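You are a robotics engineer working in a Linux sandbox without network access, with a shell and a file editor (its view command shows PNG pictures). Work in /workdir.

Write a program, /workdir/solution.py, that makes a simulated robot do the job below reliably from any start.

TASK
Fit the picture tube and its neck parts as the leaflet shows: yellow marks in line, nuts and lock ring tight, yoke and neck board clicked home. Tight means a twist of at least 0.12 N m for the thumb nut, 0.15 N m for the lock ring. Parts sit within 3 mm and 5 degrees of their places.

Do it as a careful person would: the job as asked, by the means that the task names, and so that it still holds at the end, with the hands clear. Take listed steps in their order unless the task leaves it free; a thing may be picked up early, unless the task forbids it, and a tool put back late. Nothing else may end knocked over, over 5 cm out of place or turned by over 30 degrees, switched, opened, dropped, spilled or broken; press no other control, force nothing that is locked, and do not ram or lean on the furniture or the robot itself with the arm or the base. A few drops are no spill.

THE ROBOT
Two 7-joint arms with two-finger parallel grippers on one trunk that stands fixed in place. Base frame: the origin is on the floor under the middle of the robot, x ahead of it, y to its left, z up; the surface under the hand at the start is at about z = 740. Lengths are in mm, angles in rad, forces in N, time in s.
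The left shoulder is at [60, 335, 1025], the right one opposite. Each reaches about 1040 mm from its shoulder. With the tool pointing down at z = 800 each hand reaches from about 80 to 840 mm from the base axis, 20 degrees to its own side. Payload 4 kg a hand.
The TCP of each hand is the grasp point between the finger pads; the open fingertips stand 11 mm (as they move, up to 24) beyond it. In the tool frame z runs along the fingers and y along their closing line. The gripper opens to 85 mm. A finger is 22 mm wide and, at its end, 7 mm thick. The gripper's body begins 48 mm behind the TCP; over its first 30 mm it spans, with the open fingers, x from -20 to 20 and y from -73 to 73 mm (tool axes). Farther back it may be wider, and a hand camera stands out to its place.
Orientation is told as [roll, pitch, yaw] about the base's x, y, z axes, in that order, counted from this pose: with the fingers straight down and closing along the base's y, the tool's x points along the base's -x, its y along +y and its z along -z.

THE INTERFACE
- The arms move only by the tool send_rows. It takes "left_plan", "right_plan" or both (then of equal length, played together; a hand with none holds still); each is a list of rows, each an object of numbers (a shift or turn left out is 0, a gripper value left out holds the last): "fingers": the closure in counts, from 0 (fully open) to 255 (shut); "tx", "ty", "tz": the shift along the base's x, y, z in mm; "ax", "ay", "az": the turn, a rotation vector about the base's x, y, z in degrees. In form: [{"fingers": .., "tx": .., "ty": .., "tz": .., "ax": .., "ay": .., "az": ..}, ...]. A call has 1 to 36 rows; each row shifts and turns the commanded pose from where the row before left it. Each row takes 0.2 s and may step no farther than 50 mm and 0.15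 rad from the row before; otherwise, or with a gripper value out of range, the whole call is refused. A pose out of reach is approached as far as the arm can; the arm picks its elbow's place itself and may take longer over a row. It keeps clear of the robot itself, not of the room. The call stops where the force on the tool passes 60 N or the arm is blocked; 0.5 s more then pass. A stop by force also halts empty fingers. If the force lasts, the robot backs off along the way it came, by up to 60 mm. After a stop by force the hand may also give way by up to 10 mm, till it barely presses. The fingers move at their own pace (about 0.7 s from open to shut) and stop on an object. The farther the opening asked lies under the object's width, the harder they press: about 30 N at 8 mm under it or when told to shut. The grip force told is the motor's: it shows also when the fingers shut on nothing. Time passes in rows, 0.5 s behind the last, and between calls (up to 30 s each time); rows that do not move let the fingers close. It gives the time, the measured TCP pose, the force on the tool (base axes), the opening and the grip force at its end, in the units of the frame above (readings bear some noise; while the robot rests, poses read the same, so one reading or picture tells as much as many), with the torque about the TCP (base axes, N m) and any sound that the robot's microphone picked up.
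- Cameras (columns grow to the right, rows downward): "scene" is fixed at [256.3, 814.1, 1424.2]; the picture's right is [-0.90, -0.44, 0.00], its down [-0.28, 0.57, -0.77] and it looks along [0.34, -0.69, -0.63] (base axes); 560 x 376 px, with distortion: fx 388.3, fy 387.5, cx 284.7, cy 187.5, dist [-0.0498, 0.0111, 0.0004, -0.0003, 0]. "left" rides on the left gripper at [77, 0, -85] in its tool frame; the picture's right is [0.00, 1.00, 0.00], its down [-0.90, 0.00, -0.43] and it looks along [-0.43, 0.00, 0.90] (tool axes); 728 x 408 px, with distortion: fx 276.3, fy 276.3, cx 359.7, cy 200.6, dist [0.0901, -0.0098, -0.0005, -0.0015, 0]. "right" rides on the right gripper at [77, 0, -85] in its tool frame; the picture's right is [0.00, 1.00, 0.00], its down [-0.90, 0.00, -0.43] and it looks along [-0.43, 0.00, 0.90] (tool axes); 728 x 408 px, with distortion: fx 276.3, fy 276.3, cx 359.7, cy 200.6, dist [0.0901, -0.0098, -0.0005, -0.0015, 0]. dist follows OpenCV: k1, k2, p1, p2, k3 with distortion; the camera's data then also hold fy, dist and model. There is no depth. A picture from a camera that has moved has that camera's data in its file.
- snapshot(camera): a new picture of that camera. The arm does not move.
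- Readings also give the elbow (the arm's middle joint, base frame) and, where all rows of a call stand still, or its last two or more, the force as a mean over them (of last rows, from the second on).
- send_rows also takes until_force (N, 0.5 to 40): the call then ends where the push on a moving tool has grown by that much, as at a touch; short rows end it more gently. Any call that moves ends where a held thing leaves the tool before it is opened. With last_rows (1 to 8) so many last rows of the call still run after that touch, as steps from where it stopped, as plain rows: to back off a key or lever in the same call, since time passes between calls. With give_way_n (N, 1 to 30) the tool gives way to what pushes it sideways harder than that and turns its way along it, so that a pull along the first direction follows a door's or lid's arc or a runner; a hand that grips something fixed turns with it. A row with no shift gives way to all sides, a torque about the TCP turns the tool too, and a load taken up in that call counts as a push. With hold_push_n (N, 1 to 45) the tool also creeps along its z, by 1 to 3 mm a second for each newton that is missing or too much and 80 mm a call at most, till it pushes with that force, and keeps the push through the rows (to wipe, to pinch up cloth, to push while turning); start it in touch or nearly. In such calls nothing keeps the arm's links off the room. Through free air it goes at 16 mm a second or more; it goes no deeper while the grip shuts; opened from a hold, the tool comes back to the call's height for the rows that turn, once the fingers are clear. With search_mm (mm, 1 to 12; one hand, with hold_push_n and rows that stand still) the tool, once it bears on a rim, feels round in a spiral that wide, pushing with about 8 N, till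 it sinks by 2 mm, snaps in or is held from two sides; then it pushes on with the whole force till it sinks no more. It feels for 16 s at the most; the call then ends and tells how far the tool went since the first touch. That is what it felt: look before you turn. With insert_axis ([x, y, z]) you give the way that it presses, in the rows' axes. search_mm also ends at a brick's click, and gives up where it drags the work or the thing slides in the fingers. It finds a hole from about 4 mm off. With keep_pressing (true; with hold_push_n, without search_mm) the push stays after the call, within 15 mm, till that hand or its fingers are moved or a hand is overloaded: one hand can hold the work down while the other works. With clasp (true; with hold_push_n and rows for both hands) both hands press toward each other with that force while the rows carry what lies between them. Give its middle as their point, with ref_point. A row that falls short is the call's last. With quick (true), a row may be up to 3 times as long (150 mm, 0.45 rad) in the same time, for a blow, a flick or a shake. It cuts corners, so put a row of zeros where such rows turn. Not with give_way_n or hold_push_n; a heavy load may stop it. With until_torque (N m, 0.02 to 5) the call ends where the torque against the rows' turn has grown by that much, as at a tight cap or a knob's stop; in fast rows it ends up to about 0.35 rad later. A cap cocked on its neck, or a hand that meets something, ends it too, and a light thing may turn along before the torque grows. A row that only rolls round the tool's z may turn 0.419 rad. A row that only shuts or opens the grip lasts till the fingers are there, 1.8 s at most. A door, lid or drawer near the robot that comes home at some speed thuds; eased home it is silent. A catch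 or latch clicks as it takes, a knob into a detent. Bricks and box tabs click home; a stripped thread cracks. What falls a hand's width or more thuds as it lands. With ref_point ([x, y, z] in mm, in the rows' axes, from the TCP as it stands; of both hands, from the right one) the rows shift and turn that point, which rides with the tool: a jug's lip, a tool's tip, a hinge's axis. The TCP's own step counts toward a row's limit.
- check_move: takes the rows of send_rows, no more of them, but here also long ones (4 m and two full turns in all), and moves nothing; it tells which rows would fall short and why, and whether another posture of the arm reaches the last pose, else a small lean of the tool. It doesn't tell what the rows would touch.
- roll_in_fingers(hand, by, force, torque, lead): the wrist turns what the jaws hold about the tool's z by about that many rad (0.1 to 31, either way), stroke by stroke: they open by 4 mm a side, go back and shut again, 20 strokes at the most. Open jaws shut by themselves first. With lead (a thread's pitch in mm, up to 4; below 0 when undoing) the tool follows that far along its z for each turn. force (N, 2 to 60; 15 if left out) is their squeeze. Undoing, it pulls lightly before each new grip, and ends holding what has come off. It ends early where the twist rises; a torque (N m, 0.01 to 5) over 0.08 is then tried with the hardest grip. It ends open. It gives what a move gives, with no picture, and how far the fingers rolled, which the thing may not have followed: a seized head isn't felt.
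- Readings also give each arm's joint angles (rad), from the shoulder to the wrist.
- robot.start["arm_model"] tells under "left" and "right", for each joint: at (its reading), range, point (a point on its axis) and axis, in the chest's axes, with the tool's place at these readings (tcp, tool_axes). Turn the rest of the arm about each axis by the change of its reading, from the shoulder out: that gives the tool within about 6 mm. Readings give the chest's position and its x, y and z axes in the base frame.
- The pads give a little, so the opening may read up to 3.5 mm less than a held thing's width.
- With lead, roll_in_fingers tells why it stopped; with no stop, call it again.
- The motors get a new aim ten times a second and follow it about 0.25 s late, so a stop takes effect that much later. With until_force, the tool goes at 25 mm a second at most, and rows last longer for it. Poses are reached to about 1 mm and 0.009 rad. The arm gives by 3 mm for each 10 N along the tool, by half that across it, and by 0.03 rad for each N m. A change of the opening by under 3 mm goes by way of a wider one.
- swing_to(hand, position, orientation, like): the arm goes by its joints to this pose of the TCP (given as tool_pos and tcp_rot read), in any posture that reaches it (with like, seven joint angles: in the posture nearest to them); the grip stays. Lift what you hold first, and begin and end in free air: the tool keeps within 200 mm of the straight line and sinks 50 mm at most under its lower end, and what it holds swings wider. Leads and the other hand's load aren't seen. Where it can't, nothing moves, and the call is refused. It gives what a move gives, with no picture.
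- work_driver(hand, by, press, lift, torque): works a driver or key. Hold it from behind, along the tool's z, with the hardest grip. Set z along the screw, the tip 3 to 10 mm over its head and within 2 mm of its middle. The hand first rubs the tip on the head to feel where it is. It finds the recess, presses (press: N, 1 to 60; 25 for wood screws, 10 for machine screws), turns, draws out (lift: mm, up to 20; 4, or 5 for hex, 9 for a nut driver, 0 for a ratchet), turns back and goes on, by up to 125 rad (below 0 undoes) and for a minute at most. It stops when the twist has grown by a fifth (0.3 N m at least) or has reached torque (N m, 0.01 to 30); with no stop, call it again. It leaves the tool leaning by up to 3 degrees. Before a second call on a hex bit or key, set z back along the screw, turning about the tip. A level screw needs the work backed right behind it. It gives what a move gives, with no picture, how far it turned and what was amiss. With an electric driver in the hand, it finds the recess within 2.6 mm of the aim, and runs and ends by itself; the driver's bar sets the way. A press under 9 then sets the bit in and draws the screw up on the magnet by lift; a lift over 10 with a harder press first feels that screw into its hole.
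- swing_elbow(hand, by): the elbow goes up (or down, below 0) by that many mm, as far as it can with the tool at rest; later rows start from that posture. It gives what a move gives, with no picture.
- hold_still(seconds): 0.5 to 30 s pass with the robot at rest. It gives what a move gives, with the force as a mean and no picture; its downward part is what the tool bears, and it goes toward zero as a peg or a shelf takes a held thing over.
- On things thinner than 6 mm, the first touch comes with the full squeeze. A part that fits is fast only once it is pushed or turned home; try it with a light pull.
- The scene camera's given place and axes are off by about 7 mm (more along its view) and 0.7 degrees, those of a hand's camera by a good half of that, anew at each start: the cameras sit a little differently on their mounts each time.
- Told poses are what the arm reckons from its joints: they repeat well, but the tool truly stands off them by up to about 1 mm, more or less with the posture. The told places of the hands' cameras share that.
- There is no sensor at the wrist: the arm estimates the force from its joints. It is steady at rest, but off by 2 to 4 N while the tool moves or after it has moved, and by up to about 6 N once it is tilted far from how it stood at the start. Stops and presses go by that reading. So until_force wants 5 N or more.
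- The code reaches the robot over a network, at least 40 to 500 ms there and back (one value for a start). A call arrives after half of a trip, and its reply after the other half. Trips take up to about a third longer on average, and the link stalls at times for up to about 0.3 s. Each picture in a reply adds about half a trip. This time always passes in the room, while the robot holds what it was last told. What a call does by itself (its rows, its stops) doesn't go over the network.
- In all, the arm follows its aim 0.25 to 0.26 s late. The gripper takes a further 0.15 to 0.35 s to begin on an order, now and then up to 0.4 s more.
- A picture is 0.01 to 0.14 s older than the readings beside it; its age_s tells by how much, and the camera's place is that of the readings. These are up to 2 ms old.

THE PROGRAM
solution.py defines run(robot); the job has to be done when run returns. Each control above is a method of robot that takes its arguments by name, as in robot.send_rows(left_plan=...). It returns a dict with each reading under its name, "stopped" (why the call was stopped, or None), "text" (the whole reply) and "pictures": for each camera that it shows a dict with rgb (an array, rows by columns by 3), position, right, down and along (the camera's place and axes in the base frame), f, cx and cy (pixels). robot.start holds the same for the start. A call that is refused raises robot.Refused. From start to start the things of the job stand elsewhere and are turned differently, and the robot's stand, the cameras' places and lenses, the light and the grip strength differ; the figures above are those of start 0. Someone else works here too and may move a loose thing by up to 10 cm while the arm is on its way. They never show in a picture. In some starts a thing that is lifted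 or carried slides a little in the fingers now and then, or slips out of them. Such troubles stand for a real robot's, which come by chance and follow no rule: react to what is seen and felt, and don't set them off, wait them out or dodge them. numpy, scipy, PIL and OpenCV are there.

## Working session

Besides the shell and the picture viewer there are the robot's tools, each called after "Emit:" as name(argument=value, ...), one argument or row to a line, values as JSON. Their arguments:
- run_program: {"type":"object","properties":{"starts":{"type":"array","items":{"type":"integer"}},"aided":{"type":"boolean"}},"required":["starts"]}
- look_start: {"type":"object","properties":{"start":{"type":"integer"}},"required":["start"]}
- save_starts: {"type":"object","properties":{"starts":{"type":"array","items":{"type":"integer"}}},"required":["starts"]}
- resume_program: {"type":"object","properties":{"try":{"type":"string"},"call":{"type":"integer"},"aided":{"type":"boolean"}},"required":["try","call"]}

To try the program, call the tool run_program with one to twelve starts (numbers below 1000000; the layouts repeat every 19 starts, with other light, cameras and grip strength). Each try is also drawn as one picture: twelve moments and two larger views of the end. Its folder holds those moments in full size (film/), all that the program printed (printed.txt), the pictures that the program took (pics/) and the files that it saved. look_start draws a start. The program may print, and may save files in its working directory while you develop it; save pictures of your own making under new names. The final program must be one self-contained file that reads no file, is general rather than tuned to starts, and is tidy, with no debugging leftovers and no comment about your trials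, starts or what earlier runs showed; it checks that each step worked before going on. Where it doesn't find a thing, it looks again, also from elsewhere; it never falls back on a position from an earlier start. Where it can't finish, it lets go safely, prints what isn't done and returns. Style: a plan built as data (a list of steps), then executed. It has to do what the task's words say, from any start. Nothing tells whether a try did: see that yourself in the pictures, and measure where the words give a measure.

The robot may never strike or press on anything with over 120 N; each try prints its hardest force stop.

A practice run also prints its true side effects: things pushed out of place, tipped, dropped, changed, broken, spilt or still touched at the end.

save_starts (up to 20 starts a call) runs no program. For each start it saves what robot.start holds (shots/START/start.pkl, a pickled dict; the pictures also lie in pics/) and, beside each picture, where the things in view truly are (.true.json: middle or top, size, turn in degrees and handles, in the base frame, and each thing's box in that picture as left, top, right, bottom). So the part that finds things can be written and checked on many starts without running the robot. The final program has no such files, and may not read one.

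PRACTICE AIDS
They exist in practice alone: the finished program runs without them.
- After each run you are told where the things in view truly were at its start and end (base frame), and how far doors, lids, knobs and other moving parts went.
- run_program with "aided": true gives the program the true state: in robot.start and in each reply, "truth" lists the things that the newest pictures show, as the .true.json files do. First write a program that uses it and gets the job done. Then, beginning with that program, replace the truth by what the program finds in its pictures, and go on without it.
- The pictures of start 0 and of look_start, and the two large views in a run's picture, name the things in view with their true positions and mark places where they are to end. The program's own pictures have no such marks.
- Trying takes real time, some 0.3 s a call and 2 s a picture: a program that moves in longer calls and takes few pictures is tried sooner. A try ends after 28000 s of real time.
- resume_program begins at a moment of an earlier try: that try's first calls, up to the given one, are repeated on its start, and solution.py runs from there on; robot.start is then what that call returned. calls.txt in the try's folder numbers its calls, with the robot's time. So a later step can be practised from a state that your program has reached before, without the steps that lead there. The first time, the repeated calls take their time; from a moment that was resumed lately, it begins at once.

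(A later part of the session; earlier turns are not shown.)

```bash
cd /workdir && ls src dev runs && wc -l src/*.py && cat src/a_geometry.py src/b_models.py
```

```text
dev:
base.py
build.py
cal1.pkl
cal2.pkl
data.py
dims.py
hook.py
kin0.py
last.sh
lf0.png
lf1.png
lf2.png
lf3.png
lf4.png
lf5.png
lf6.png
lf7.png
lf8.png
lf9.png
lib.py
m1.py
m2.py
m3.py
measure.py
mont.py
mounts.pkl
rep.py
sheet0.png
sheet1.png
strokes.sh
t1.py
t2.py
t3.py
t4.py
t5.py
t6.py
tab.py
tc.py
th.py
tp.py
track.py
v.png
v2.png

runs:
002_start1
003_start12
004_start15
005_start15
006_start15
007_start4
008_start4
009_start4
010_start4
011_start4
012_start4
013_start4
014_start0
014_start1
014_start3
014_start7
015_start11
015_start12
015_start13
015_start16
015_start17
015_start21
015_start22
015_start24
015_start25
015_start26
015_start27
015_start29
016_start13
016_start3
016_start4
016_start7
017_start1
017_start13
017_start15
017_start16
017_start3
017_start4
017_start7
017_start9
018_start13

src:
a_geometry.py
b_models.py
c_vision.py
d_find.py
e_hand.py
f_bench.py
g_job.py
  195 src/a_geometry.py
  106 src/b_models.py
  272 src/c_vision.py
  182 src/d_find.py
  155 src/e_hand.py
  314 src/f_bench.py
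  373 src/g_job.py
 1597 total
"""Fits the picture tube and its neck parts into the television front, as the leaflet shows.

Every part has a small model of coloured convex solids. The hand cameras find a part by its colours and fit the
model's outline to the pictures; the same solids keep the hands clear. PLAN, at the end, lists the steps.
Lengths are in mm, angles in degrees, poses are 4 x 4 matrices in the base frame.
"""
import contextlib
import functools
import itertools
from collections import namedtuple

import cv2
import numpy as np
from scipy.spatial.transform import Rotation

TABLE = 740.0
UP = np.array([0.0, 0.0, 1.0])


# ---------------------------------------------------------------------------------------------------- poses

def frame(position=(0, 0, 0), turn=(0, 0, 0)):
    """The pose with this position and this rotation vector."""
    pose = np.eye(4)
    pose[:3, :3] = Rotation.from_rotvec(turn, degrees=True).as_matrix()
    pose[:3, 3] = position
    return pose


def shift(x=0.0, y=0.0, z=0.0):
    return frame((x, y, z))


def spin(angle):
    return frame(turn=(0, 0, angle))


def inverse(pose):
    return np.linalg.inv(pose)


def place(pose, points):
    return np.asarray(points, float) @ pose[:3, :3].T + pose[:3, 3]


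def turn_of(pose):
    return Rotation.from_matrix(pose[:3, :3]).as_rotvec(degrees=True)


def yaw_of(pose):
    """The turn about the vertical that is left once the pose's z is set upright."""
    return np.degrees(np.arctan2(pose[..., 1, 0] - pose[..., 0, 1], pose[..., 0, 0] + pose[..., 1, 1]))


def tilt_of(pose):
    return angle_between(pose[..., :3, 2], UP)


def wrap(angle):
    return (angle + 180.0) % 360.0 - 180.0


def bearing(vectors):
    return np.degrees(np.arctan2(np.asarray(vectors)[..., 1], np.asarray(vectors)[..., 0]))


def angle_between(a, b):
    return np.degrees(np.arccos(np.clip((a * b).sum(axis=-1), -1, 1)))


def unit(vectors):
    return vectors / (np.linalg.norm(vectors, axis=-1, keepdims=True) + 1e-12)


def apart(a, b):
    """The distance and the angle between two poses."""
    return np.linalg.norm(a[:3, 3] - b[:3, 3]), np.linalg.norm(turn_of(inverse(a) @ b))


# --------------------------------------------------------------------------------------------------- solids

def circle(radius, z, x=0.0, y=0.0):
    angles = np.linspace(0, 2 * np.pi, int(np.clip(radius * 2.5, 16, 40)), endpoint=False)
    return np.c_[x + radius * np.cos(angles), y + radius * np.sin(angles), np.full(len(angles), float(z))]


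def oblong(half_x, half_y, corner, z):
    """A rectangle with round corners."""
    points = [(sx * (half_x - corner) + corner * np.cos(a), sy * (half_y - corner) + corner * np.sin(a), z)
              for k, (sx, sy) in enumerate(((1, 1), (-1, 1), (-1, -1), (1, -1)))
              for a in np.radians(90 * k + np.linspace(0, 90, 8))]
    return np.array(points)


class Solid:
    """A convex body between two level outlines, the upper over the lower; bore is a Solid cut out of it."""

    def __init__(self, low, high, colour, bore=None, at=np.eye(4), traced=True):
        self.colour, self.bore, self.traced = colour, bore, traced
        low, high = place(at, low), place(at, high)
        after = np.roll(np.arange(len(low)), -1)
        sides = unit(np.cross(high[after] - low, high - low[after]))
        cap = np.tile(at[:3, 2], (len(low), 1))
        self.corners = np.r_[low, high]
        self.normals = np.r_[sides, -cap[:1], cap[:1]]
        self.offsets = (self.corners @ self.normals.T).max(axis=0)
        self.middle = self.corners.mean(axis=0)
        self.radius = np.linalg.norm(self.corners - self.middle, axis=1).max()
        self.edges = [(low, low[after], sides, -cap), (high, high[after], sides, cap),
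                      (low[after], high[after], sides, sides[after])]
        if bore is not None:
            self.edges += [(start, end, -side, face) for start, end, side, face in bore.edges[:2]]

    def span(self, origin, rays, faces=slice(None)):
        """How far along each ray it enters and leaves."""
        slope = rays @ self.normals[faces].T
        reach = (self.offsets[faces] - self.normals[faces] @ origin) / np.where(abs(slope) < 1e-9, 1e-9, slope)
        return np.where(slope <= -1e-9, reach, 0).max(axis=1), np.where(slope > -1e-9, reach, np.inf).min(axis=1)

    def hit(self, origin, rays):
        """How far along each unit ray it is met, or infinity."""
        depth = np.full(len(rays), np.inf)
        near = np.linalg.norm(np.cross(rays, self.middle - origin), axis=1) < self.radius
        if near.any():
            enter, leave = self.span(origin, rays[near])
            if self.bore is not None:
                first, last = self.bore.span(origin, rays[near], slice(-2))
                enter = np.where((first <= enter) & (enter < last), last, enter)
            depth[near] = np.where(enter < leave, enter, np.inf)
        return depth

    def filling(self, count):
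        """Points spread through the solid."""
        low, high = np.split(self.corners, 2)
        around, up, out = (np.arange(1, count + 1)[:, None] * (0.8192, 0.6710, 0.5497) % 1).T
        index, part = np.divmod(around * len(low), 1)
        rim = [ring[index.astype(int)] * (1 - part[:, None]) + np.roll(ring, -1, 0)[index.astype(int)] * part[:, None]
               for ring in (low, high)]
        hollow = 0 if self.bore is None else self.bore.radius / self.radius
        out = 0.95 * np.sqrt(hollow + (1 - hollow) * out)[:, None]
        low, high = (ring.mean(axis=0) + (edge - ring.mean(axis=0)) * out for ring, edge in zip((low, high), rim))
        return low + (high - low) * (0.05 + 0.9 * up[:, None])

    def distance(self, points):
        """A lower bound of each point's distance; below 0 inside."""
        return (points @ self.normals.T - self.offsets).max(axis=1)


def box(xs, ys, zs, colour, **more):
    outline = [(xs[0], ys[0]), (xs[1], ys[0]), (xs[1], ys[1]), (xs[0], ys[1])]
    return Solid(*[np.c_[outline, [z] * 4] for z in zs], colour, **more)


def drum(radius, zs, colour, top=None, bore=None, x=0.0, y=0.0, **more):
    low = circle(radius, zs[0], x, y)
    high = np.c_[(low[:, :2] - (x, y)) * (top or radius) / radius + (x, y), low[:, 2] * 0 + zs[1]]
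    hole = drum(bore, zs, colour, x=x, y=y, **more) if bore else None
    return Solid(low, high, colour, hole, **more)


class Model:
    """A thing made of solids, with points along their edges, `pitch` apart."""

    def __init__(self, solids, pitch=1.5):
        self.solids = solids
        self.colours = np.array([solid.colour for solid in solids] + [""])
        self.corners = np.concatenate([solid.corners for solid in solids])
        self.middle = (self.corners.min(axis=0) + self.corners.max(axis=0)) / 2
        self.radius = np.linalg.norm(self.corners - self.middle, axis=1).max()
        samples = []
        for index, solid in enumerate(solids):
            for start, end, face, other in (e for edges in solid.edges for e in zip(*edges) if solid.traced):
                count = max(1, int(np.linalg.norm(end - start) / pitch))
                samples += [np.r_[start + (end - start) * (k + 0.5) / count, unit(end - start), face, other, index]
                            for k in range(count)]
        samples = np.reshape(samples, (-1, 13))
        self.points, self.tangents, self.faces, self.others = np.split(samples[:, :12], 4, axis=1)
        self.owners = samples[:, 12].astype(int)
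        spread = np.arange(0, len(samples), 1 + len(samples) // 120)
        outward = (1.5 + self.radius / 45) * unit(self.faces + self.others)[spread]
        self.targets = np.concatenate([solid.filling(max(8, 100 // len(solids))) for solid in solids]
                                      + [self.points[spread] + side * outward for side in (-1, 1.5)])

    def cast(self, pose, origin, rays):
        """For each ray from origin: the index of the first solid it meets (or -1), and how far off."""
        origin, rays = place(inverse(pose), origin), rays @ pose[:3, :3]
        if not (np.linalg.norm(np.cross(rays, self.middle - origin), axis=1) < self.radius).any():
            return np.full(len(rays), -1), np.full(len(rays), np.inf)
        depths = np.array([solid.hit(origin, rays) for solid in self.solids])
        depth = depths.min(axis=0)
        return np.where(np.isfinite(depth), depths.argmin(axis=0), -1), depth

    def distance(self, pose, points):
        points = place(inverse(pose), points)
        return np.min([solid.distance(points) for solid in self.solids], axis=0)


# ---------------------------------------------------------------------------------------------------- models

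# The bounds of hue, saturation and brightness (the grey bench has 1); a colour may have several sets.
COLOURS = {
    "red": [((-3, 15), (0.33, 2), (0.2, 9))],
    "copper": [((12, 28), (0.42, 2), (0.2, 9))],
    "brown": [((19, 36), (0.3, 2), (0.3, 9))],
    "brass": [((32, 45), (0.28, 2), (0.2, 9)), ((32, 70), (0.17, 0.55), (1.2, 9))],
    "mirror": [((24, 45), (0.28, 2), (0.2, 9)), ((32, 70), (0.17, 0.55), (1.2, 9)), ((9, 45), (0.66, 2), (0.2, 9))],
    "glare": [((32, 45), (0.28, 2), (0.2, 9)), ((32, 70), (0.17, 2), (1.2, 9)), (None, (-1, 2), (1.45, 9))],
    "yellow": [((40, 62), (0.42, 2), (0.55, 9))],
    "green": [((114, 154), (0.26, 2), (0.4, 9))],
    "purple": [((252, 292), (0.26, 2), (0.4, 9))],
    "glass": [((75, 190), (0.025, 0.17), (0.35, 1.3))],
    "white": [(None, (-1, 0.2), (1.15, 9))],
    "ivory": [(None, (-1, 0.3), (0.6, 9))],
    "metal": [(None, (-1, 0.22), (0.5, 9))],
    "black": [(None, (-1, 0.24), (-1, 0.62))],
    "pitch": [(None, (-1, 0.3), (-1, 0.4))],
    "dull": [(None, (-1, 0.2), (0.15, 1.05))],
    "bench": [(None, (-1, 0.12), (0.6, 1.24))],
    "hole": [(None, (-1, 2), (-1, 0.7))],
}
BENCH_LIKE = ("ivory", "metal", "dull")
STUDS = [(80, 64), (-80, -64), (80, -64), (-80, 64)]


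def front_model():
    (back, ahead), side, wall, floor = (-100, 149.7), 81.85, 19.7, 3.9
    solids = [box((122 - 17, 143), (-62, -16), (floor, 5.5), "brown", traced=False),
              drum(22, (floor, 13), "metal", top=13, x=122, y=28, traced=False),
              drum(12, (13, 21), "black", x=122, y=28, traced=False),
              box((-12, 12), (-side, -61.9), (floor, floor + 0.3), "yellow"),
              box((-12, 12), (-side - 0.3, -side + 2.8), (7.8, wall + 0.3), "yellow")]
    for xs, ys, top in (((back, ahead), (-side, 2.5 - side), wall), ((back, ahead), (side - 2.5, side), wall),
                        ((back, back + 2.5), (-side, side), wall), ((ahead - 2.5, ahead), (-side, side), wall),
                        ((back, ahead), (-side, -42.4), floor), ((back, ahead), (42.4, side), floor),
                        ((back, -55.25), (-side, side), floor), ((55.25, ahead), (-side, side), floor)):
        solids.append(box(xs, ys, (0, top), "red"))
    for x, y in STUDS:
        solids += [drum(7, (floor, 26.5), "red", x=x, y=y), drum(2.45, (26.5, 37.2), "metal", x=x, y=y),
                   drum(2.45, (37.2, 39.2), "metal", top=1.5, x=x, y=y)]
    return Model(solids, 3)


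def tube_model():
    solids = [Solid(oblong(63.5, 50.7, 18.2, 0), oblong(64.5, 51.7, 18.2, 11.9), "glass", traced=False),
              Solid(oblong(65.3, 52.5, 19, 11.9), oblong(65.3, 52.5, 19, 27.5), "metal"),
              Solid(oblong(64.5, 51.7, 18.2, 27.5), oblong(61.95, 49.4, 19.8, 37.8), "glass"),
              Solid(oblong(61.95, 49.4, 19.8, 37.8), oblong(50, 41.9, 26, 56), "black"),
              Solid(oblong(50, 41.9, 26, 56), oblong(26.05, 26.05, 26.04, 77.7), "black"),
              drum(26.04, (77.7, 103.1), "glass", top=11.8), drum(11, (103.1, 176), "clear", traced=False),
              drum(6, (176, 184), "clear", traced=False), drum(4.4, (184, 184.4), "ivory"),
              box((-12, 12), (-52.8, -51.7), (12.4, 27), "yellow"),
              box((-13, 13), (-8.04, 8.04), (-0.5, 0.2), "yellow", at=frame((0, -46.17, 47), (69.7, 0, 0)))]
    for x, y in STUDS:
        at = shift(x, y) @ spin(bearing((x, 1.128 * y)))
        solids += [drum(8.8, (21.1, 22.7), "metal", bore=3.75, at=at),
                   box((-32, -5), (-6.8, 6.8), (21.1, 22.7), "metal", at=at)]
    return Model(solids, 2.5)


def ring_model(colour):
    return Model([drum(21.04, (0, 4), colour, bore=14.6), box((19, 29.9), (-3.74, 3.74), (0, 4), colour)], 1.2)


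FRONT, TUBE = front_model(), tube_model()
NUT = Model([drum(6.74, (0, 7.7), "mirror"), drum(8.15, (7.7, 17.7), "mirror"), drum(8.15, (17.7, 17.9), "glare"),
             drum(2.6, (-0.05, 17.95), "hole")], 1)
YOKE = Model([drum(29.06, (0, 8.5), "ivory"), drum(28.4, (8.5, 24.9), "copper", top=22.7),
              drum(22.66, (24.9, 36.1), "black"), drum(14, (36.1, 73.6), "ivory", bore=11.6),
              box((-10.8, 10.8), (-28.9, -18), (20.3, 33.8), "yellow")])
LOCK = Model([drum(20.2, (0, 11.6), "pitch", bore=14.55), drum(20.2, (11.6, 11.8), "dull", bore=14.55)], 1.2)
BOARD = Model([drum(13, (0, 11.6), "ivory"), box((-25, 25), (-25, 25), (11.6, 13.2), "brown"),
               box((-8.85, 8.85), (-9.9, 11.9), (13.2, 27.7), "ivory"),
               box((-10.95, 10.95), (-24, -16.3), (13.2, 20.9), "yellow")])


def finger_tip(gap):
    """How far the fingertips stand beyond the TCP at this opening."""
    return 24.3 - 57.15 + np.sqrt(57.15 ** 2 - (gap / 2 - 6.2) ** 2)


def slab(outline, span, colour, at, **more):
    return Solid(*[np.c_[outline, [z] * len(outline)] for z in span], colour, at=at, **more)


@functools.lru_cache(maxsize=None)
def gripper(gap):
    """The fingers, their links, the gripper's body and the camera, in the tool frame."""
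    half, tip = gap / 2 + 0.13, finger_tip(gap)
    elbow = np.array([55.4, -63.5]) + np.array([6.7, -23.8]) * (gap / 85) ** 0.9
    pad = [(-10.9, tip - 37.3), (10.9, tip - 37.3), (10.9, tip - 3), (8.9, tip), (-8.9, tip), (-10.9, tip - 3)]
    inner = [(half + 2, tip - 37), (8, -72), (20, -82), (half + 17, tip - 46), (half + 12, tip - 37)]
    outer = [(half + 7, tip - 36), (half + 7, tip - 50), elbow + (-6, -6), elbow + (6, -4), (half + 32, tip - 47)]
    solids = []
    for side in (spin(0), spin(180)):
        across, along = side @ frame(turn=(90, 0, 0)), side @ spin(90) @ frame(turn=(90, 0, 0))
        solids += [slab(pad, (-half - 1.65, -half), "black", across), slab(pad, (-half - 6.75, -half - 1.65), "metal", across),
                   slab([(half + 6.75, tip - 5), (half + 6.75, tip - 40), (half + 16, tip - 40), (half + 11, tip - 5)],
                        (-7.5, 7.5), "black", along, traced=False),
                   slab(inner, (-19.5, 19.5), "black", along, traced=False),
                   slab(outer, (-13.5, 13.5), "black", along, traced=False)]
    return Model(solids + [box((-20, 20), (-38, 38), (-100, -48), "black", traced=False)], 1)
```

```bash
cd /workdir && cat src/c_vision.py src/d_find.py
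```

```text
# ----------------------------------------------------------------------------------------------------- sight

MOUNT = np.array([[0, -0.9026, -0.4305, 77], [1, 0, 0, 0], [0, -0.4305, 0.9026, -85], [0, 0, 0, 1]])


def likeness(colour, rgb):
    """From 0 to 1: how well each white-balanced pixel (grey bench = 1) agrees with a named colour."""
    if colour not in COLOURS or not rgb.size:
        return np.ones(rgb.shape[:-1], np.float32)
    hue, saturation, value = cv2.cvtColor(rgb.reshape(-1, 1, 3), cv2.COLOR_RGB2HSV)[:, 0].T
    saturation = saturation * np.minimum(value / 0.45, 1)
    best = -1
    for hues, (pale, deep), (dark, bright) in COLOURS[colour]:
        margins = [(saturation - pale) / min(0.1, abs(pale)), (deep - saturation) / 0.1,
                   (value - dark) / 0.15, (bright - value) / 0.15]
        if hues:
            margins.append(2 - 4 * abs(wrap(hue - sum(hues) / 2)) / (hues[1] - hues[0]))
        best = np.maximum(best, np.min(margins, axis=0))
    return np.clip(0.5 + best, 0, 1).reshape(rgb.shape[:-1])


class Eye:
    """A hand's camera: where it truly sits on the tool, and how it shows the grey bench."""

    def __init__(self):
        self.mount = MOUNT.copy()
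        self.grey = np.full(3, 150, np.float32)

    def balance(self, views):
        """The hand's own black tells the colour cast roughly; the bench, where it has that cast, tells the rest."""
        hand = np.concatenate([view.image[4::8, 4::8][view.on_hand[:len(view.image[4::8]), :len(view.image[0, 4::8])]]
                               for view in views]).mean(axis=0)
        bench = np.array(list(itertools.product(range(400, 750, 6), range(-300, 300, 6), [TABLE])), float)
        spots = [(view, view.project(bench)) for view in views]
        pixels = np.concatenate([view.sample(at[view.shows(at)][None])[0] for view, at in spots]) * self.grey + 1
        pixels = pixels[(pixels[:, 1] > 70) & (pixels.max(axis=1) < 240)]
        chroma = np.log(pixels[:, ::2] / pixels[:, 1:2])
        cast = np.log(hand[::2] / hand[1]) + (-0.02, 0.05)
        for width in (0.08, 0.05):
            off = np.linalg.norm(chroma - cast, axis=1)
            grey = off <= max(width, np.percentile(off, 5))
            cast = np.median(chroma[grey], axis=0)
        self.grey = (np.median(pixels[grey, 1]) * np.exp([cast[0], 0, cast[1]])).astype(np.float32)


class View:
    """One picture of a hand's camera, with the pose and the opening of that hand."""

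    def __init__(self, eye, picture, gap):
        self.eye, self.gap, self.maps = eye, gap, {}
        self.image = picture["rgb"].astype(np.float32)
        told = np.eye(4)
        told[:3] = np.c_[picture["right"], picture["down"], picture["along"], picture["position"]]
        self.tool = told @ inverse(MOUNT)
        self.tool[:3, :3] = Rotation.from_matrix(self.tool[:3, :3]).as_matrix()
        self.lens = np.array([[picture["f"], 0, picture["cx"]], [0, picture.get("fy", picture["f"]), picture["cy"]],
                              [0, 0, 1]])
        self.dist = np.array(picture.get("dist", np.zeros(5)), float)

    @property
    def camera(self):
        return self.tool @ self.eye.mount

    def project(self, points):
        local = place(inverse(self.camera), points)
        x, y = (np.clip(local[..., k] / np.maximum(local[..., 2], 1), -1.8, 1.8) for k in (0, 1))
        k1, k2, p1, p2, k3 = self.dist
        r = np.minimum(x * x + y * y, 3.0)
        gain = 1 + r * (k1 + r * (k2 + r * k3))
        bent = np.stack([x * gain + 2 * p1 * x * y + p2 * (r + 2 * x * x),
                         y * gain + 2 * p2 * x * y + p1 * (r + 2 * y * y)], axis=-1)
        return bent * np.diag(self.lens)[:2] + self.lens[:2, 2]

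    def rays(self, pixels):
        flat = cv2.undistortPointsIter(np.reshape(pixels, (-1, 1, 2)).astype(float), self.lens, self.dist, None, None,
                                       (cv2.TERM_CRITERIA_COUNT, 12, 0)).reshape(-1, 2)
        return unit(np.c_[flat, np.ones(len(flat))] @ self.camera[:3, :3].T)

    def inside(self, pixels, margin=3):
        return np.all((pixels > margin) & (pixels < np.array(self.image.shape[1::-1]) - 1 - margin), axis=-1)

    def on_hand(self):
        """For each square of 8 pixels, whether it shows the hand itself."""
        pixels = np.dstack(np.meshgrid(*[np.arange(4, size + 8, 8) for size in self.image.shape[1::-1]]))
        met, _ = gripper(round(self.gap)).cast(self.tool, self.camera[:3, 3], self.rays(pixels))
        return (met >= 0).reshape(pixels.shape[:2])

    def clear_of_hand(self):
        return cv2.dilate(self.on_hand.astype(np.uint8), np.ones((3, 3))) == 0

    def shows(self, pixels):
        """Which pixels lie in the picture and clear of the hand."""
        inside = self.inside(pixels)
        cell = np.where(inside[..., None], pixels // 8, 0).astype(int)
        return inside & self.clear_of_hand[cell[..., 1], cell[..., 0]]

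    def sample(self, pixels):
        """The white-balanced colours at a table of pixels."""
        if not pixels.size:
            return np.zeros((*pixels.shape[:2], 3), np.float32)
        return cv2.remap(self.image, pixels.astype(np.float32), None, cv2.INTER_LINEAR, None,
                         cv2.BORDER_REPLICATE) / self.eye.grey

    def like(self, colour, pixels):
        """How well these pixels agree with a named colour."""
        if colour not in self.maps:
            smooth = cv2.GaussianBlur(self.image, (0, 0), 1.2 if colour == "glass" else 0.5)
            self.maps[colour] = (255 * likeness(colour, smooth / self.eye.grey)).astype(np.uint8)
        columns, rows = (np.clip(pixels[..., k] + 0.5, 0, self.image.shape[1 - k] - 1).astype(int) for k in (0, 1))
        return self.maps[colour][rows, columns] / 255

    def hidden(self, points, others=(), by_hand=True):
        """Which points lie behind this view's own hand, or behind the other (model, pose) pairs."""
        origin = self.camera[:3, 3]
        rays, depth = unit(points - origin), np.linalg.norm(points - origin, axis=1)
        screens = list(others) + [(gripper(round(self.gap)), self.tool)] * by_hand
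        return np.any([model.cast(pose, origin, rays)[1] < depth - 1 for model, pose in screens]
                      + [np.zeros(len(points), bool)], axis=0)


Outline = namedtuple("Outline", "view index points normals inner outer")


def outline(view, model, pose, others=(), by_hand=True, most=300, clear=1.8):
    """The model's edge points that show in the view with one colour inside and another outside."""
    origin = view.camera[:3, 3]
    sight = place(inverse(pose), origin) - model.points
    index = np.flatnonzero(((sight * model.faces).sum(axis=1) > 0) != ((sight * model.others).sum(axis=1) > 0))
    points = place(pose, model.points[index])
    keep = view.inside(view.project(points))
    index, points = index[keep], points[keep]
    across = unit(np.cross(points - origin, model.tangents[index] @ pose[:3, :3].T))
    depth = np.linalg.norm(points - origin, axis=1)
    step = across * depth[:, None] / view.lens[0, 0]
    met, far = model.cast(pose, origin, unit(np.concatenate([points + k * step for k in (-0.4, 0.4, -clear, clear)]) - origin))
    met, far = met.reshape(4, -1), far.reshape(4, -1)
    colours = model.colours[met]
    flip = met[1] == model.owners[index]
    keep = ((met[0] == model.owners[index]) != flip) & (colours[0] != colours[1]) & (far[:2].min(axis=0) > depth - 8)
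    keep &= (colours[0] == colours[2]) & (colours[1] == colours[3])
    keep[keep] &= ~(view.hidden(points[keep] + 2 * step[keep], others, by_hand)
                    | view.hidden(points[keep] - 2 * step[keep], others, by_hand))
    keep = np.flatnonzero(keep)[::1 + keep.sum() // most]
    index, points, flip, step = index[keep], points[keep], flip[keep], step[keep]
    pixels = view.project(points)
    along = unit(view.project(points + model.tangents[index] @ pose[:3, :3].T * 0.1) - pixels)
    normals = along[:, ::-1] * (1, -1)
    outward = ((view.project(points + step) - pixels) * normals).sum(axis=1) * np.where(flip, -1, 1)
    return Outline(view, index, points, normals * np.sign(outward)[:, None],
                   np.where(flip, colours[1, keep], colours[0, keep]), np.where(flip, colours[0, keep], colours[1, keep]))


def trace(line, reach):
    """Looks up to `reach` pixels across each outline point for its edge: the pixels found, and weights (0: none)."""
    pixels = line.view.project(line.points)
    if not len(pixels):
        return pixels, np.zeros(0)
    steps = np.arange(-reach - 2.5, reach + 2.6, 0.5)
    across = pixels[:, None] + steps[:, None] * line.normals[:, None]
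    along = line.normals[:, None, ::-1] * (1, -1)
    profile = sum(line.view.sample(across + k * along) for k in (-0.8, 0, 0.8)) / 3
    slope = np.linalg.norm(profile[:, 2:] - profile[:, :-2], axis=2)
    before, here, after = slope[:, 2:-4], slope[:, 3:-3], slope[:, 4:-2]
    inner, outer = profile[:, :-8], profile[:, 8:]
    contrast = np.linalg.norm(outer - inner, axis=2) / (0.3 + np.maximum(inner, outer).max(axis=2))
    agrees = np.ones(here.shape)
    for colour in np.unique(np.r_[line.inner, line.outer]):
        for side, pixels_there in ((line.inner, inner), (line.outer, outer)):
            if (side == colour).any():
                agrees[side == colour] *= 0.1 + 0.9 * likeness(colour, pixels_there[side == colour])
        bare = (line.inner == colour) & (line.outer == "")
        if bare.any() and colour in COLOURS and colour not in BENCH_LIKE:
            agrees[bare] *= 1 - 0.8 * likeness(colour, outer[bare])
    strength = agrees * np.clip(contrast / 0.3, 0, 1) * (here >= before) * (here > after) * (here > 0.03)
    best = np.argmax(strength * np.sqrt(here) * np.exp(-(steps[4:-4] / (reach + 1)) ** 2), axis=1)
    before, here, after, strength = (a[np.arange(len(best)), best] for a in (before, here, after, strength))
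    offset = steps[4:-4][best] + 0.25 * np.clip((after - before) / (2 * here - after - before + 1e-9), -1, 1)
    return pixels + offset[:, None] * line.normals, np.where(strength > 0.15, strength, 0)


def sensitivity(line, points, about):
    """How far each point moves along its normal in the picture, for shifts and turns in the frame `about`."""
    pixels = line.view.project(points)
    pull = np.stack([((line.view.project(points + 0.1 * axis) - pixels) * line.normals).sum(axis=1) * 10
                     for axis in about[:3, :3].T], axis=1)
    return np.c_[pull, np.radians(np.cross(place(inverse(about), points), pull))]


def misses(line, reach):
    """How far each traced edge lies from its outline point, in pixels, and its weight."""
    found, weight = trace(line, reach)
    miss = ((found - line.view.project(line.points)) * line.normals).sum(axis=1)
    return miss, weight * np.clip(1 - (miss / (0.8 * reach + 0.4)) ** 2, 0, 1) ** 2


def nudged(pose, about, step):
    """The pose after a step (shift and turn) in the frame `about`."""
    return about @ frame(step[:3], step[3:]) @ inverse(about) @ pose


Sighting = namedtuple("Sighting", "pose edges count")


def fit(pieces, pose, views, slack, others=(), reaches=(4, 3, 3, 2, 2), pivot=None):
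    """Fits the outline of a rigid group to the views; pieces are its (model, pose within the group) pairs.

    slack is how far the given pose may plausibly be off: along and about the axes of the pivot frame.
    Returns the pose, and the share and the number of outline points that lie on an edge.
    """
    pivot = shift(*pose[:3, 3]) if pivot is None else pivot
    stiffness, total = 1 / np.square(np.asarray(slack, float)), np.zeros(6)
    for reach in reaches:
        placed = [(model, pose @ within) for model, within in pieces]
        normal, pull, on_edge = np.diag(stiffness), -stiffness * total, []
        for view, piece in itertools.product(views, placed):
            screens = list(others) + [other for other in placed if other is not piece]
            line = outline(view, *piece, screens, clear=1.8 if reach < 4 else 0.4)
            miss, weight = misses(line, reach)
            slopes = sensitivity(line, line.points, pivot)
            on_edge += list((weight > 0) & (abs(miss) < 1.2))
            normal = normal + slopes.T @ (slopes * weight[:, None])
            pull = pull + slopes.T @ (weight * miss)
        step = np.linalg.solve(normal, pull)
        pose, total = nudged(pose, pivot, step), total + step
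    return Sighting(pose, np.sum(on_edge) / max(len(on_edge), 1), len(on_edge))


def find_fingers(eye, views):
    """Shifts the camera on its mount to where the outline of its own fingers lies on the clearest edges."""
    across = np.array(list(itertools.product(np.arange(-12, 12.1, 0.5), repeat=2)))
    depths = np.arange(-20, 21, 2)
    scores = np.zeros((len(depths), len(across)))
    for view in views:
        line = outline(view, gripper(round(view.gap, 1)), view.tool, by_hand=False, most=120)
        slope = np.dstack(np.gradient(np.log(10 + cv2.GaussianBlur(view.image.mean(axis=2), (0, 0), 1.2)))[::-1])
        for score, depth in zip(scores, depths):
            points = line.points - depth * view.camera[:3, 2]
            pixels = view.project(points)
            moves = np.array([view.project(points - axis) - pixels for axis in view.camera[:3, :2].T])
            there = cv2.remap(slope, (pixels + np.tensordot(across, moves, 1)).astype(np.float32), None, cv2.INTER_LINEAR)
            score += np.tanh(abs((there * line.normals).sum(axis=2)) / 0.08).sum(axis=1)
    depth, place_across = np.unravel_index(scores.argmax(), scores.shape)
    eye.mount = eye.mount @ shift(*across[place_across], depths[depth])


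def calibrate(eye, views, front):
    """Finds the camera's true place on the tool from its own fingers and from the front, seen from several sides."""
    find_fingers(eye, views)
    front = fit([(FRONT, np.eye(4))], front, views, (10, 10, 3, 0.01, 0.01, 3), reaches=(10, 8, 6, 4)).pose
    stiffness = 1 / np.square([3, 3, 3, 0.5, 0.5, 0.5, 10, 10, 0.5, 0.1, 0.1, 3, 0.05, 0.05, 0.15, 0.05, 0.05, 0.05])
    fingers, total = np.eye(4), np.zeros(18)
    for reach in (4, 3, 3, 2, 2, 2):
        normal, pull = np.diag(stiffness), -stiffness * total
        for view in views:
            hand = view.tool @ fingers
            for column, about, line in ((6, front, outline(view, FRONT, front)),
                                        (12, hand, outline(view, gripper(round(view.gap, 1)), hand, by_hand=False))):
                miss, weight = misses(line, reach)
                slopes = np.zeros((len(miss), 18))
                slopes[:, :6] = -sensitivity(line, line.points, view.camera)
                slopes[:, column:column + 6] = sensitivity(line, line.points, about)
                normal += slopes.T @ (slopes * weight[:, None]) / 4
                pull += slopes.T @ (weight * miss) / 4
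        step = np.linalg.solve(normal, pull)
        total += step
        eye.mount, front, fingers = (pose @ frame(part[:3], part[3:])
                                     for pose, part in zip((eye.mount, front, fingers), step.reshape(3, 6)))
    return front


# ---------------------------------------------------------------------------------------------------- finding

# Of a kind of part: its model and telling colour; the bands (colour, height, radii, least share) that hint at it from
# above, a share below 0 meaning "at most"; how it may stand; by how much it may lean; whether its yaw shows.
Kind = namedtuple("Kind", "name model colour bands stances lean marked rivals")
Found = namedtuple("Found", "pose score colours edges")


def yaws(step):
    return [spin(angle) for angle in range(0, 360, step)]


def ring_kind(colour):
    bands = [(colour, 12, 15, 21, 0.6), (colour, 12, 0, 9, -0.3), (colour, 12, 28, 34, -0.4)]
    return Kind(colour + " ring", ring_model(colour), colour, bands, yaws(15), 3, True, 1)


KINDS = {kind.name: kind for kind in (
    Kind("front", FRONT, "red", [("red", 0, 60, 80, 0.7), ("red", 0, 0, 30, -0.3)], yaws(10), 0.3, True, 2),
    Kind("tube", TUBE, "black", [("black", 65, 34, 46, 0.7), ("glass", 90, 12, 23, 0.5), ("glass", 65, 34, 46, -0.4)],
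         yaws(15), 7, True, 5),
    Kind("nut", NUT, "brass", [("brass", 10, 0, 8, 0.5), ("brass", 8, 20, 26, -0.25)],
         [np.eye(4), frame(turn=(180, 0, 0))] + [turn @ frame(turn=(0, 90, 0)) for turn in yaws(20)], 0.5, False, 3),
    Kind("yoke", YOKE, "copper", [("copper", 16, 22, 30, 0.25), ("ivory", 60, 0, 13, 0.6), ("copper", 16, 42, 50, -0.4)],
         yaws(15), 7, True, 3),
    ring_kind("purple"), ring_kind("white"), ring_kind("green"),
    Kind("lock ring", LOCK, "pitch", [("black", 6, 12, 21, 0.7), ("pitch", 6, 10, 22, 0.2), ("black", 6, 30, 36, -0.3)],
         [np.eye(4)], 8, False, 1),
    Kind("neck board", BOARD, "brown", [("brown", 11, 14, 25, 0.3), ("ivory", 22, 0, 9, 0.6), ("yellow", 16, 15, 26, 0.05),
                                        ("brown", 11, 42, 50, -0.4)], yaws(15), 14, True, 3))}
BENCH = ((240, 880), (-620, 620))
CELL = 2.5
LIKELY, SURE = 0.55, 0.72


def hints(kind, views, area):
    """Yields the places in the area where the colours, seen from above, fit the kind's bands, the best first."""
    places = np.dstack(np.meshgrid(*[np.arange(low, high, CELL) for low, high in area], [TABLE + 4]))
    total, count = np.zeros(places.shape[:2]), np.full(places.shape[:2], 0.3)
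    for view in views:
        fits, seen = 1, True
        for colour, height, inner, outer, share in kind.bands:
            pixels = view.project(places + height * UP)
            shown = view.shows(pixels).astype(np.float32)
            radii = np.hypot(*np.meshgrid(*[np.arange(-(outer // CELL), outer // CELL + 1) * CELL] * 2))
            band = ((radii >= inner) & (radii <= outer)).astype(np.float32)
            cover, like = (cv2.filter2D(layer.astype(np.float32), -1, band / band.sum())
                           for layer in (shown, shown * view.like(colour, pixels)))
            like /= np.maximum(cover, 0.1)
            fits = fits * (np.tanh(like / share) if share > 0 else 1 - np.tanh((like / share) ** 2 / 2))
            seen = seen & (cover > 0.5)
        total += cv2.dilate(fits * seen, np.ones((3, 3)))
        count += seen
    hint = cv2.GaussianBlur(total / count, (0, 0), 1)
    while hint.max() > 0.06:
        spot = places[np.unravel_index(hint.argmax(), hint.shape)]
        hint[np.linalg.norm(places - spot, axis=2) < max(0.7 * kind.model.radius, 16)] = 0
        yield spot


class Pattern:
    """The colours that a part in a given pose should show, on it and just round it, in some views."""

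    def __init__(self, kind, pose, views, others, pivot=None):
        self.pose, self.about = pose, shift(*place(pose, kind.model.middle)) if pivot is None else pivot
        self.key, self.patches, self.counts = kind.colour, [], {}
        aims = place(pose, kind.model.targets)
        for view in views:
            origin = view.camera[:3, 3]
            rays = unit(aims - origin)
            met, depth = kind.model.cast(pose, origin, rays)
            points = origin + rays * np.where(met < 0, np.linalg.norm(aims - origin, axis=1), depth)[:, None]
            pixels = view.project(points)
            slopes = np.stack([view.project(place(nudged(np.eye(4), self.about, step), points)) - pixels
                               for step in np.eye(6)]).astype(np.float32)
            colours = np.where(view.inside(pixels) & ~view.hidden(points, others), kind.model.colours[met], "clear")
            for colour in set(colours) - {"clear"}:
                chosen = colours == colour
                self.patches.append((view, colour, pixels[chosen].astype(np.float32), slopes[:, chosen]))
                self.counts[colour] = self.counts.get(colour, 0) + chosen.sum()

    def agreement(self, steps=np.zeros((1, 6))):
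        """From 0 to 1, for each small step (shift and turn) of the pose: how well the views agree."""
        if sum(self.counts.values()) - self.counts.get("", 0) < 30:
            return np.zeros(len(steps))
        shares = dict.fromkeys(self.counts, 0)
        for view, colour, pixels, slopes in self.patches:
            like = view.like(colour or self.key, pixels + np.tensordot(steps.astype(np.float32), slopes, 1))
            shares[colour] += (like if colour else 1 - like).sum(axis=1) / self.counts[colour]
        weights = [np.sqrt(min(count, 10 if colour == "hole" else 60)) for colour, count in self.counts.items()]
        return np.exp(np.average(np.log(0.1 + 0.9 * np.array(list(shares.values()))), axis=0, weights=weights))

    def best(self, steps):
        scores = self.agreement(steps)
        return scores.max(), nudged(self.pose, self.about, steps[scores.argmax()])

    def climb(self, spread):
        """The best pose near by: random steps, drawn ever closer round those that agree best."""
        draws = np.random.default_rng(0).normal(size=(4, 250, 6))
        steps = draws[0] * spread
        for draw in draws[1:]:
            leaders = steps[np.argsort(self.agreement(steps))[-25:]]
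            steps = leaders.mean(axis=0) + draw * leaders.std(axis=0)
        return self.best(steps)[1]


def standing(model, stance, spot):
    """The model in this stance, its middle over the spot and its lowest point on the bench."""
    pose = stance.copy()
    pose[:3, 3] = *(spot - place(stance, model.middle))[:2], TABLE - place(stance, model.corners)[:, 2].min()
    return pose


def match(kind, spot, views, others):
    """The best pose of a part that rests near the spot."""
    reach = 5 + kind.model.radius / 6
    across = np.linspace(-reach, reach, 9)
    steps = np.array(list(itertools.product(across, across, (0, 8, 15), [0], [0], [0])))
    rough = sorted((Pattern(kind, standing(kind.model, stance, spot), views, others).best(steps)
                    for stance in kind.stances), key=lambda result: -result[0])
    rivals = []
    for score, pose in rough:
        unlike = [apart(pose, rival)[1] if kind.marked else abs(tilt_of(pose) - tilt_of(rival)) for rival in rivals]
        if score > max(0.4, rough[0][0] - 0.2) and min(unlike, default=180) > 35 and len(rivals) < kind.rivals:
            rivals.append(pose)
    spread = np.array([reach / 3, reach / 3, 3, kind.lean, kind.lean, 10 if len(kind.stances) > 1 else 0.1])
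    results = [Found(rough[0][1], 0, rough[0][0], 0)]
    for pose in rivals:
        for share in (1, 0.7, 0.4):
            pose = Pattern(kind, pose, views, others).climb(spread * share)
        results.append(refine(kind, pose, views, others, (5, 5, 3, kind.lean / 2, kind.lean / 2, 6)))
    return max(results, key=lambda found: found.score)


def refine(kind, pose, views, others, slack, **options):
    """Fits the outline, starting from a pose that is nearly right, and judges the result."""
    fitted = fit([(kind.model, np.eye(4))], pose, views, slack, others, **options)
    colours = Pattern(kind, fitted.pose, views, others).agreement()[0]
    return Found(fitted.pose, colours * (1 + fitted.edges) / 2, colours, fitted.edges)


def at_rest(kind, found, views, others):
    """A part's pose, set level where it nearly is; a round part's y axis is set level in any case."""
    axis, middle = found.pose[:3, 2], place(found.pose, kind.model.middle)
    tilt = tilt_of(found.pose)
    level = min((0, 90, 180), key=lambda angle: abs(angle - tilt))
    if kind.marked:
        stance = spin(yaw_of(found.pose)) if tilt < 5.5 else frame(turn=turn_of(found.pose))
    elif abs(tilt - level) < 6:
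        stance = spin(bearing(axis) if level == 90 else 0) @ frame(turn=(0, level, 0))
    else:
        stance = spin(bearing(axis)) @ frame(turn=(0, tilt, 0))
    pose = shift(*middle) @ stance @ shift(*-kind.model.middle)
    turning = 4 if kind.marked or level == 90 else 0.01
    return fit([(kind.model, np.eye(4))], pose, views, (3, 3, 2, 0.01, 0.01, turning), others, (2, 2), shift(*middle)).pose


def showing(views, point, others, most=3):
    """The nearest views that show a point."""
    seen = [view for view in views if view.shows(view.project(point)) and not view.hidden(point[None], others)[0]]
    return sorted(seen, key=lambda view: np.linalg.norm(view.camera[:3, 3] - point))[:most]


def search(kind, views, others, wanted=1, area=BENCH):
    """The parts of a kind that the views show in the area and that aren't among the others, the surest first."""
    def taken(point):
        return any(model.distance(pose, [point]) < (9 if model is kind.model else 0) for model, pose in others)

    found = []
    for spot in itertools.islice((spot for spot in hints(kind, views, area) if not taken(spot + 6 * UP)), 2 * wanted + 8):
        near = showing(views, spot + kind.model.middle[2] * UP, others)
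        one = match(kind, spot, near, others)
        middle = place(one.pose, kind.model.middle)
        apart_from = [np.linalg.norm(middle - place(other.pose, kind.model.middle)) > kind.model.radius for other in found]
        unrivalled = all(one.score > other.score or clear for other, clear in zip(found, apart_from))
        if one.score > LIKELY and one.edges > 0.35 and unrivalled and not taken(middle):
            found = list(itertools.compress(found, apart_from)) + [one._replace(pose=at_rest(kind, one, near, others))]
        if sum(one.score > SURE for one in found) >= wanted:
            break
    return sorted(found, key=lambda one: -one.score)
```

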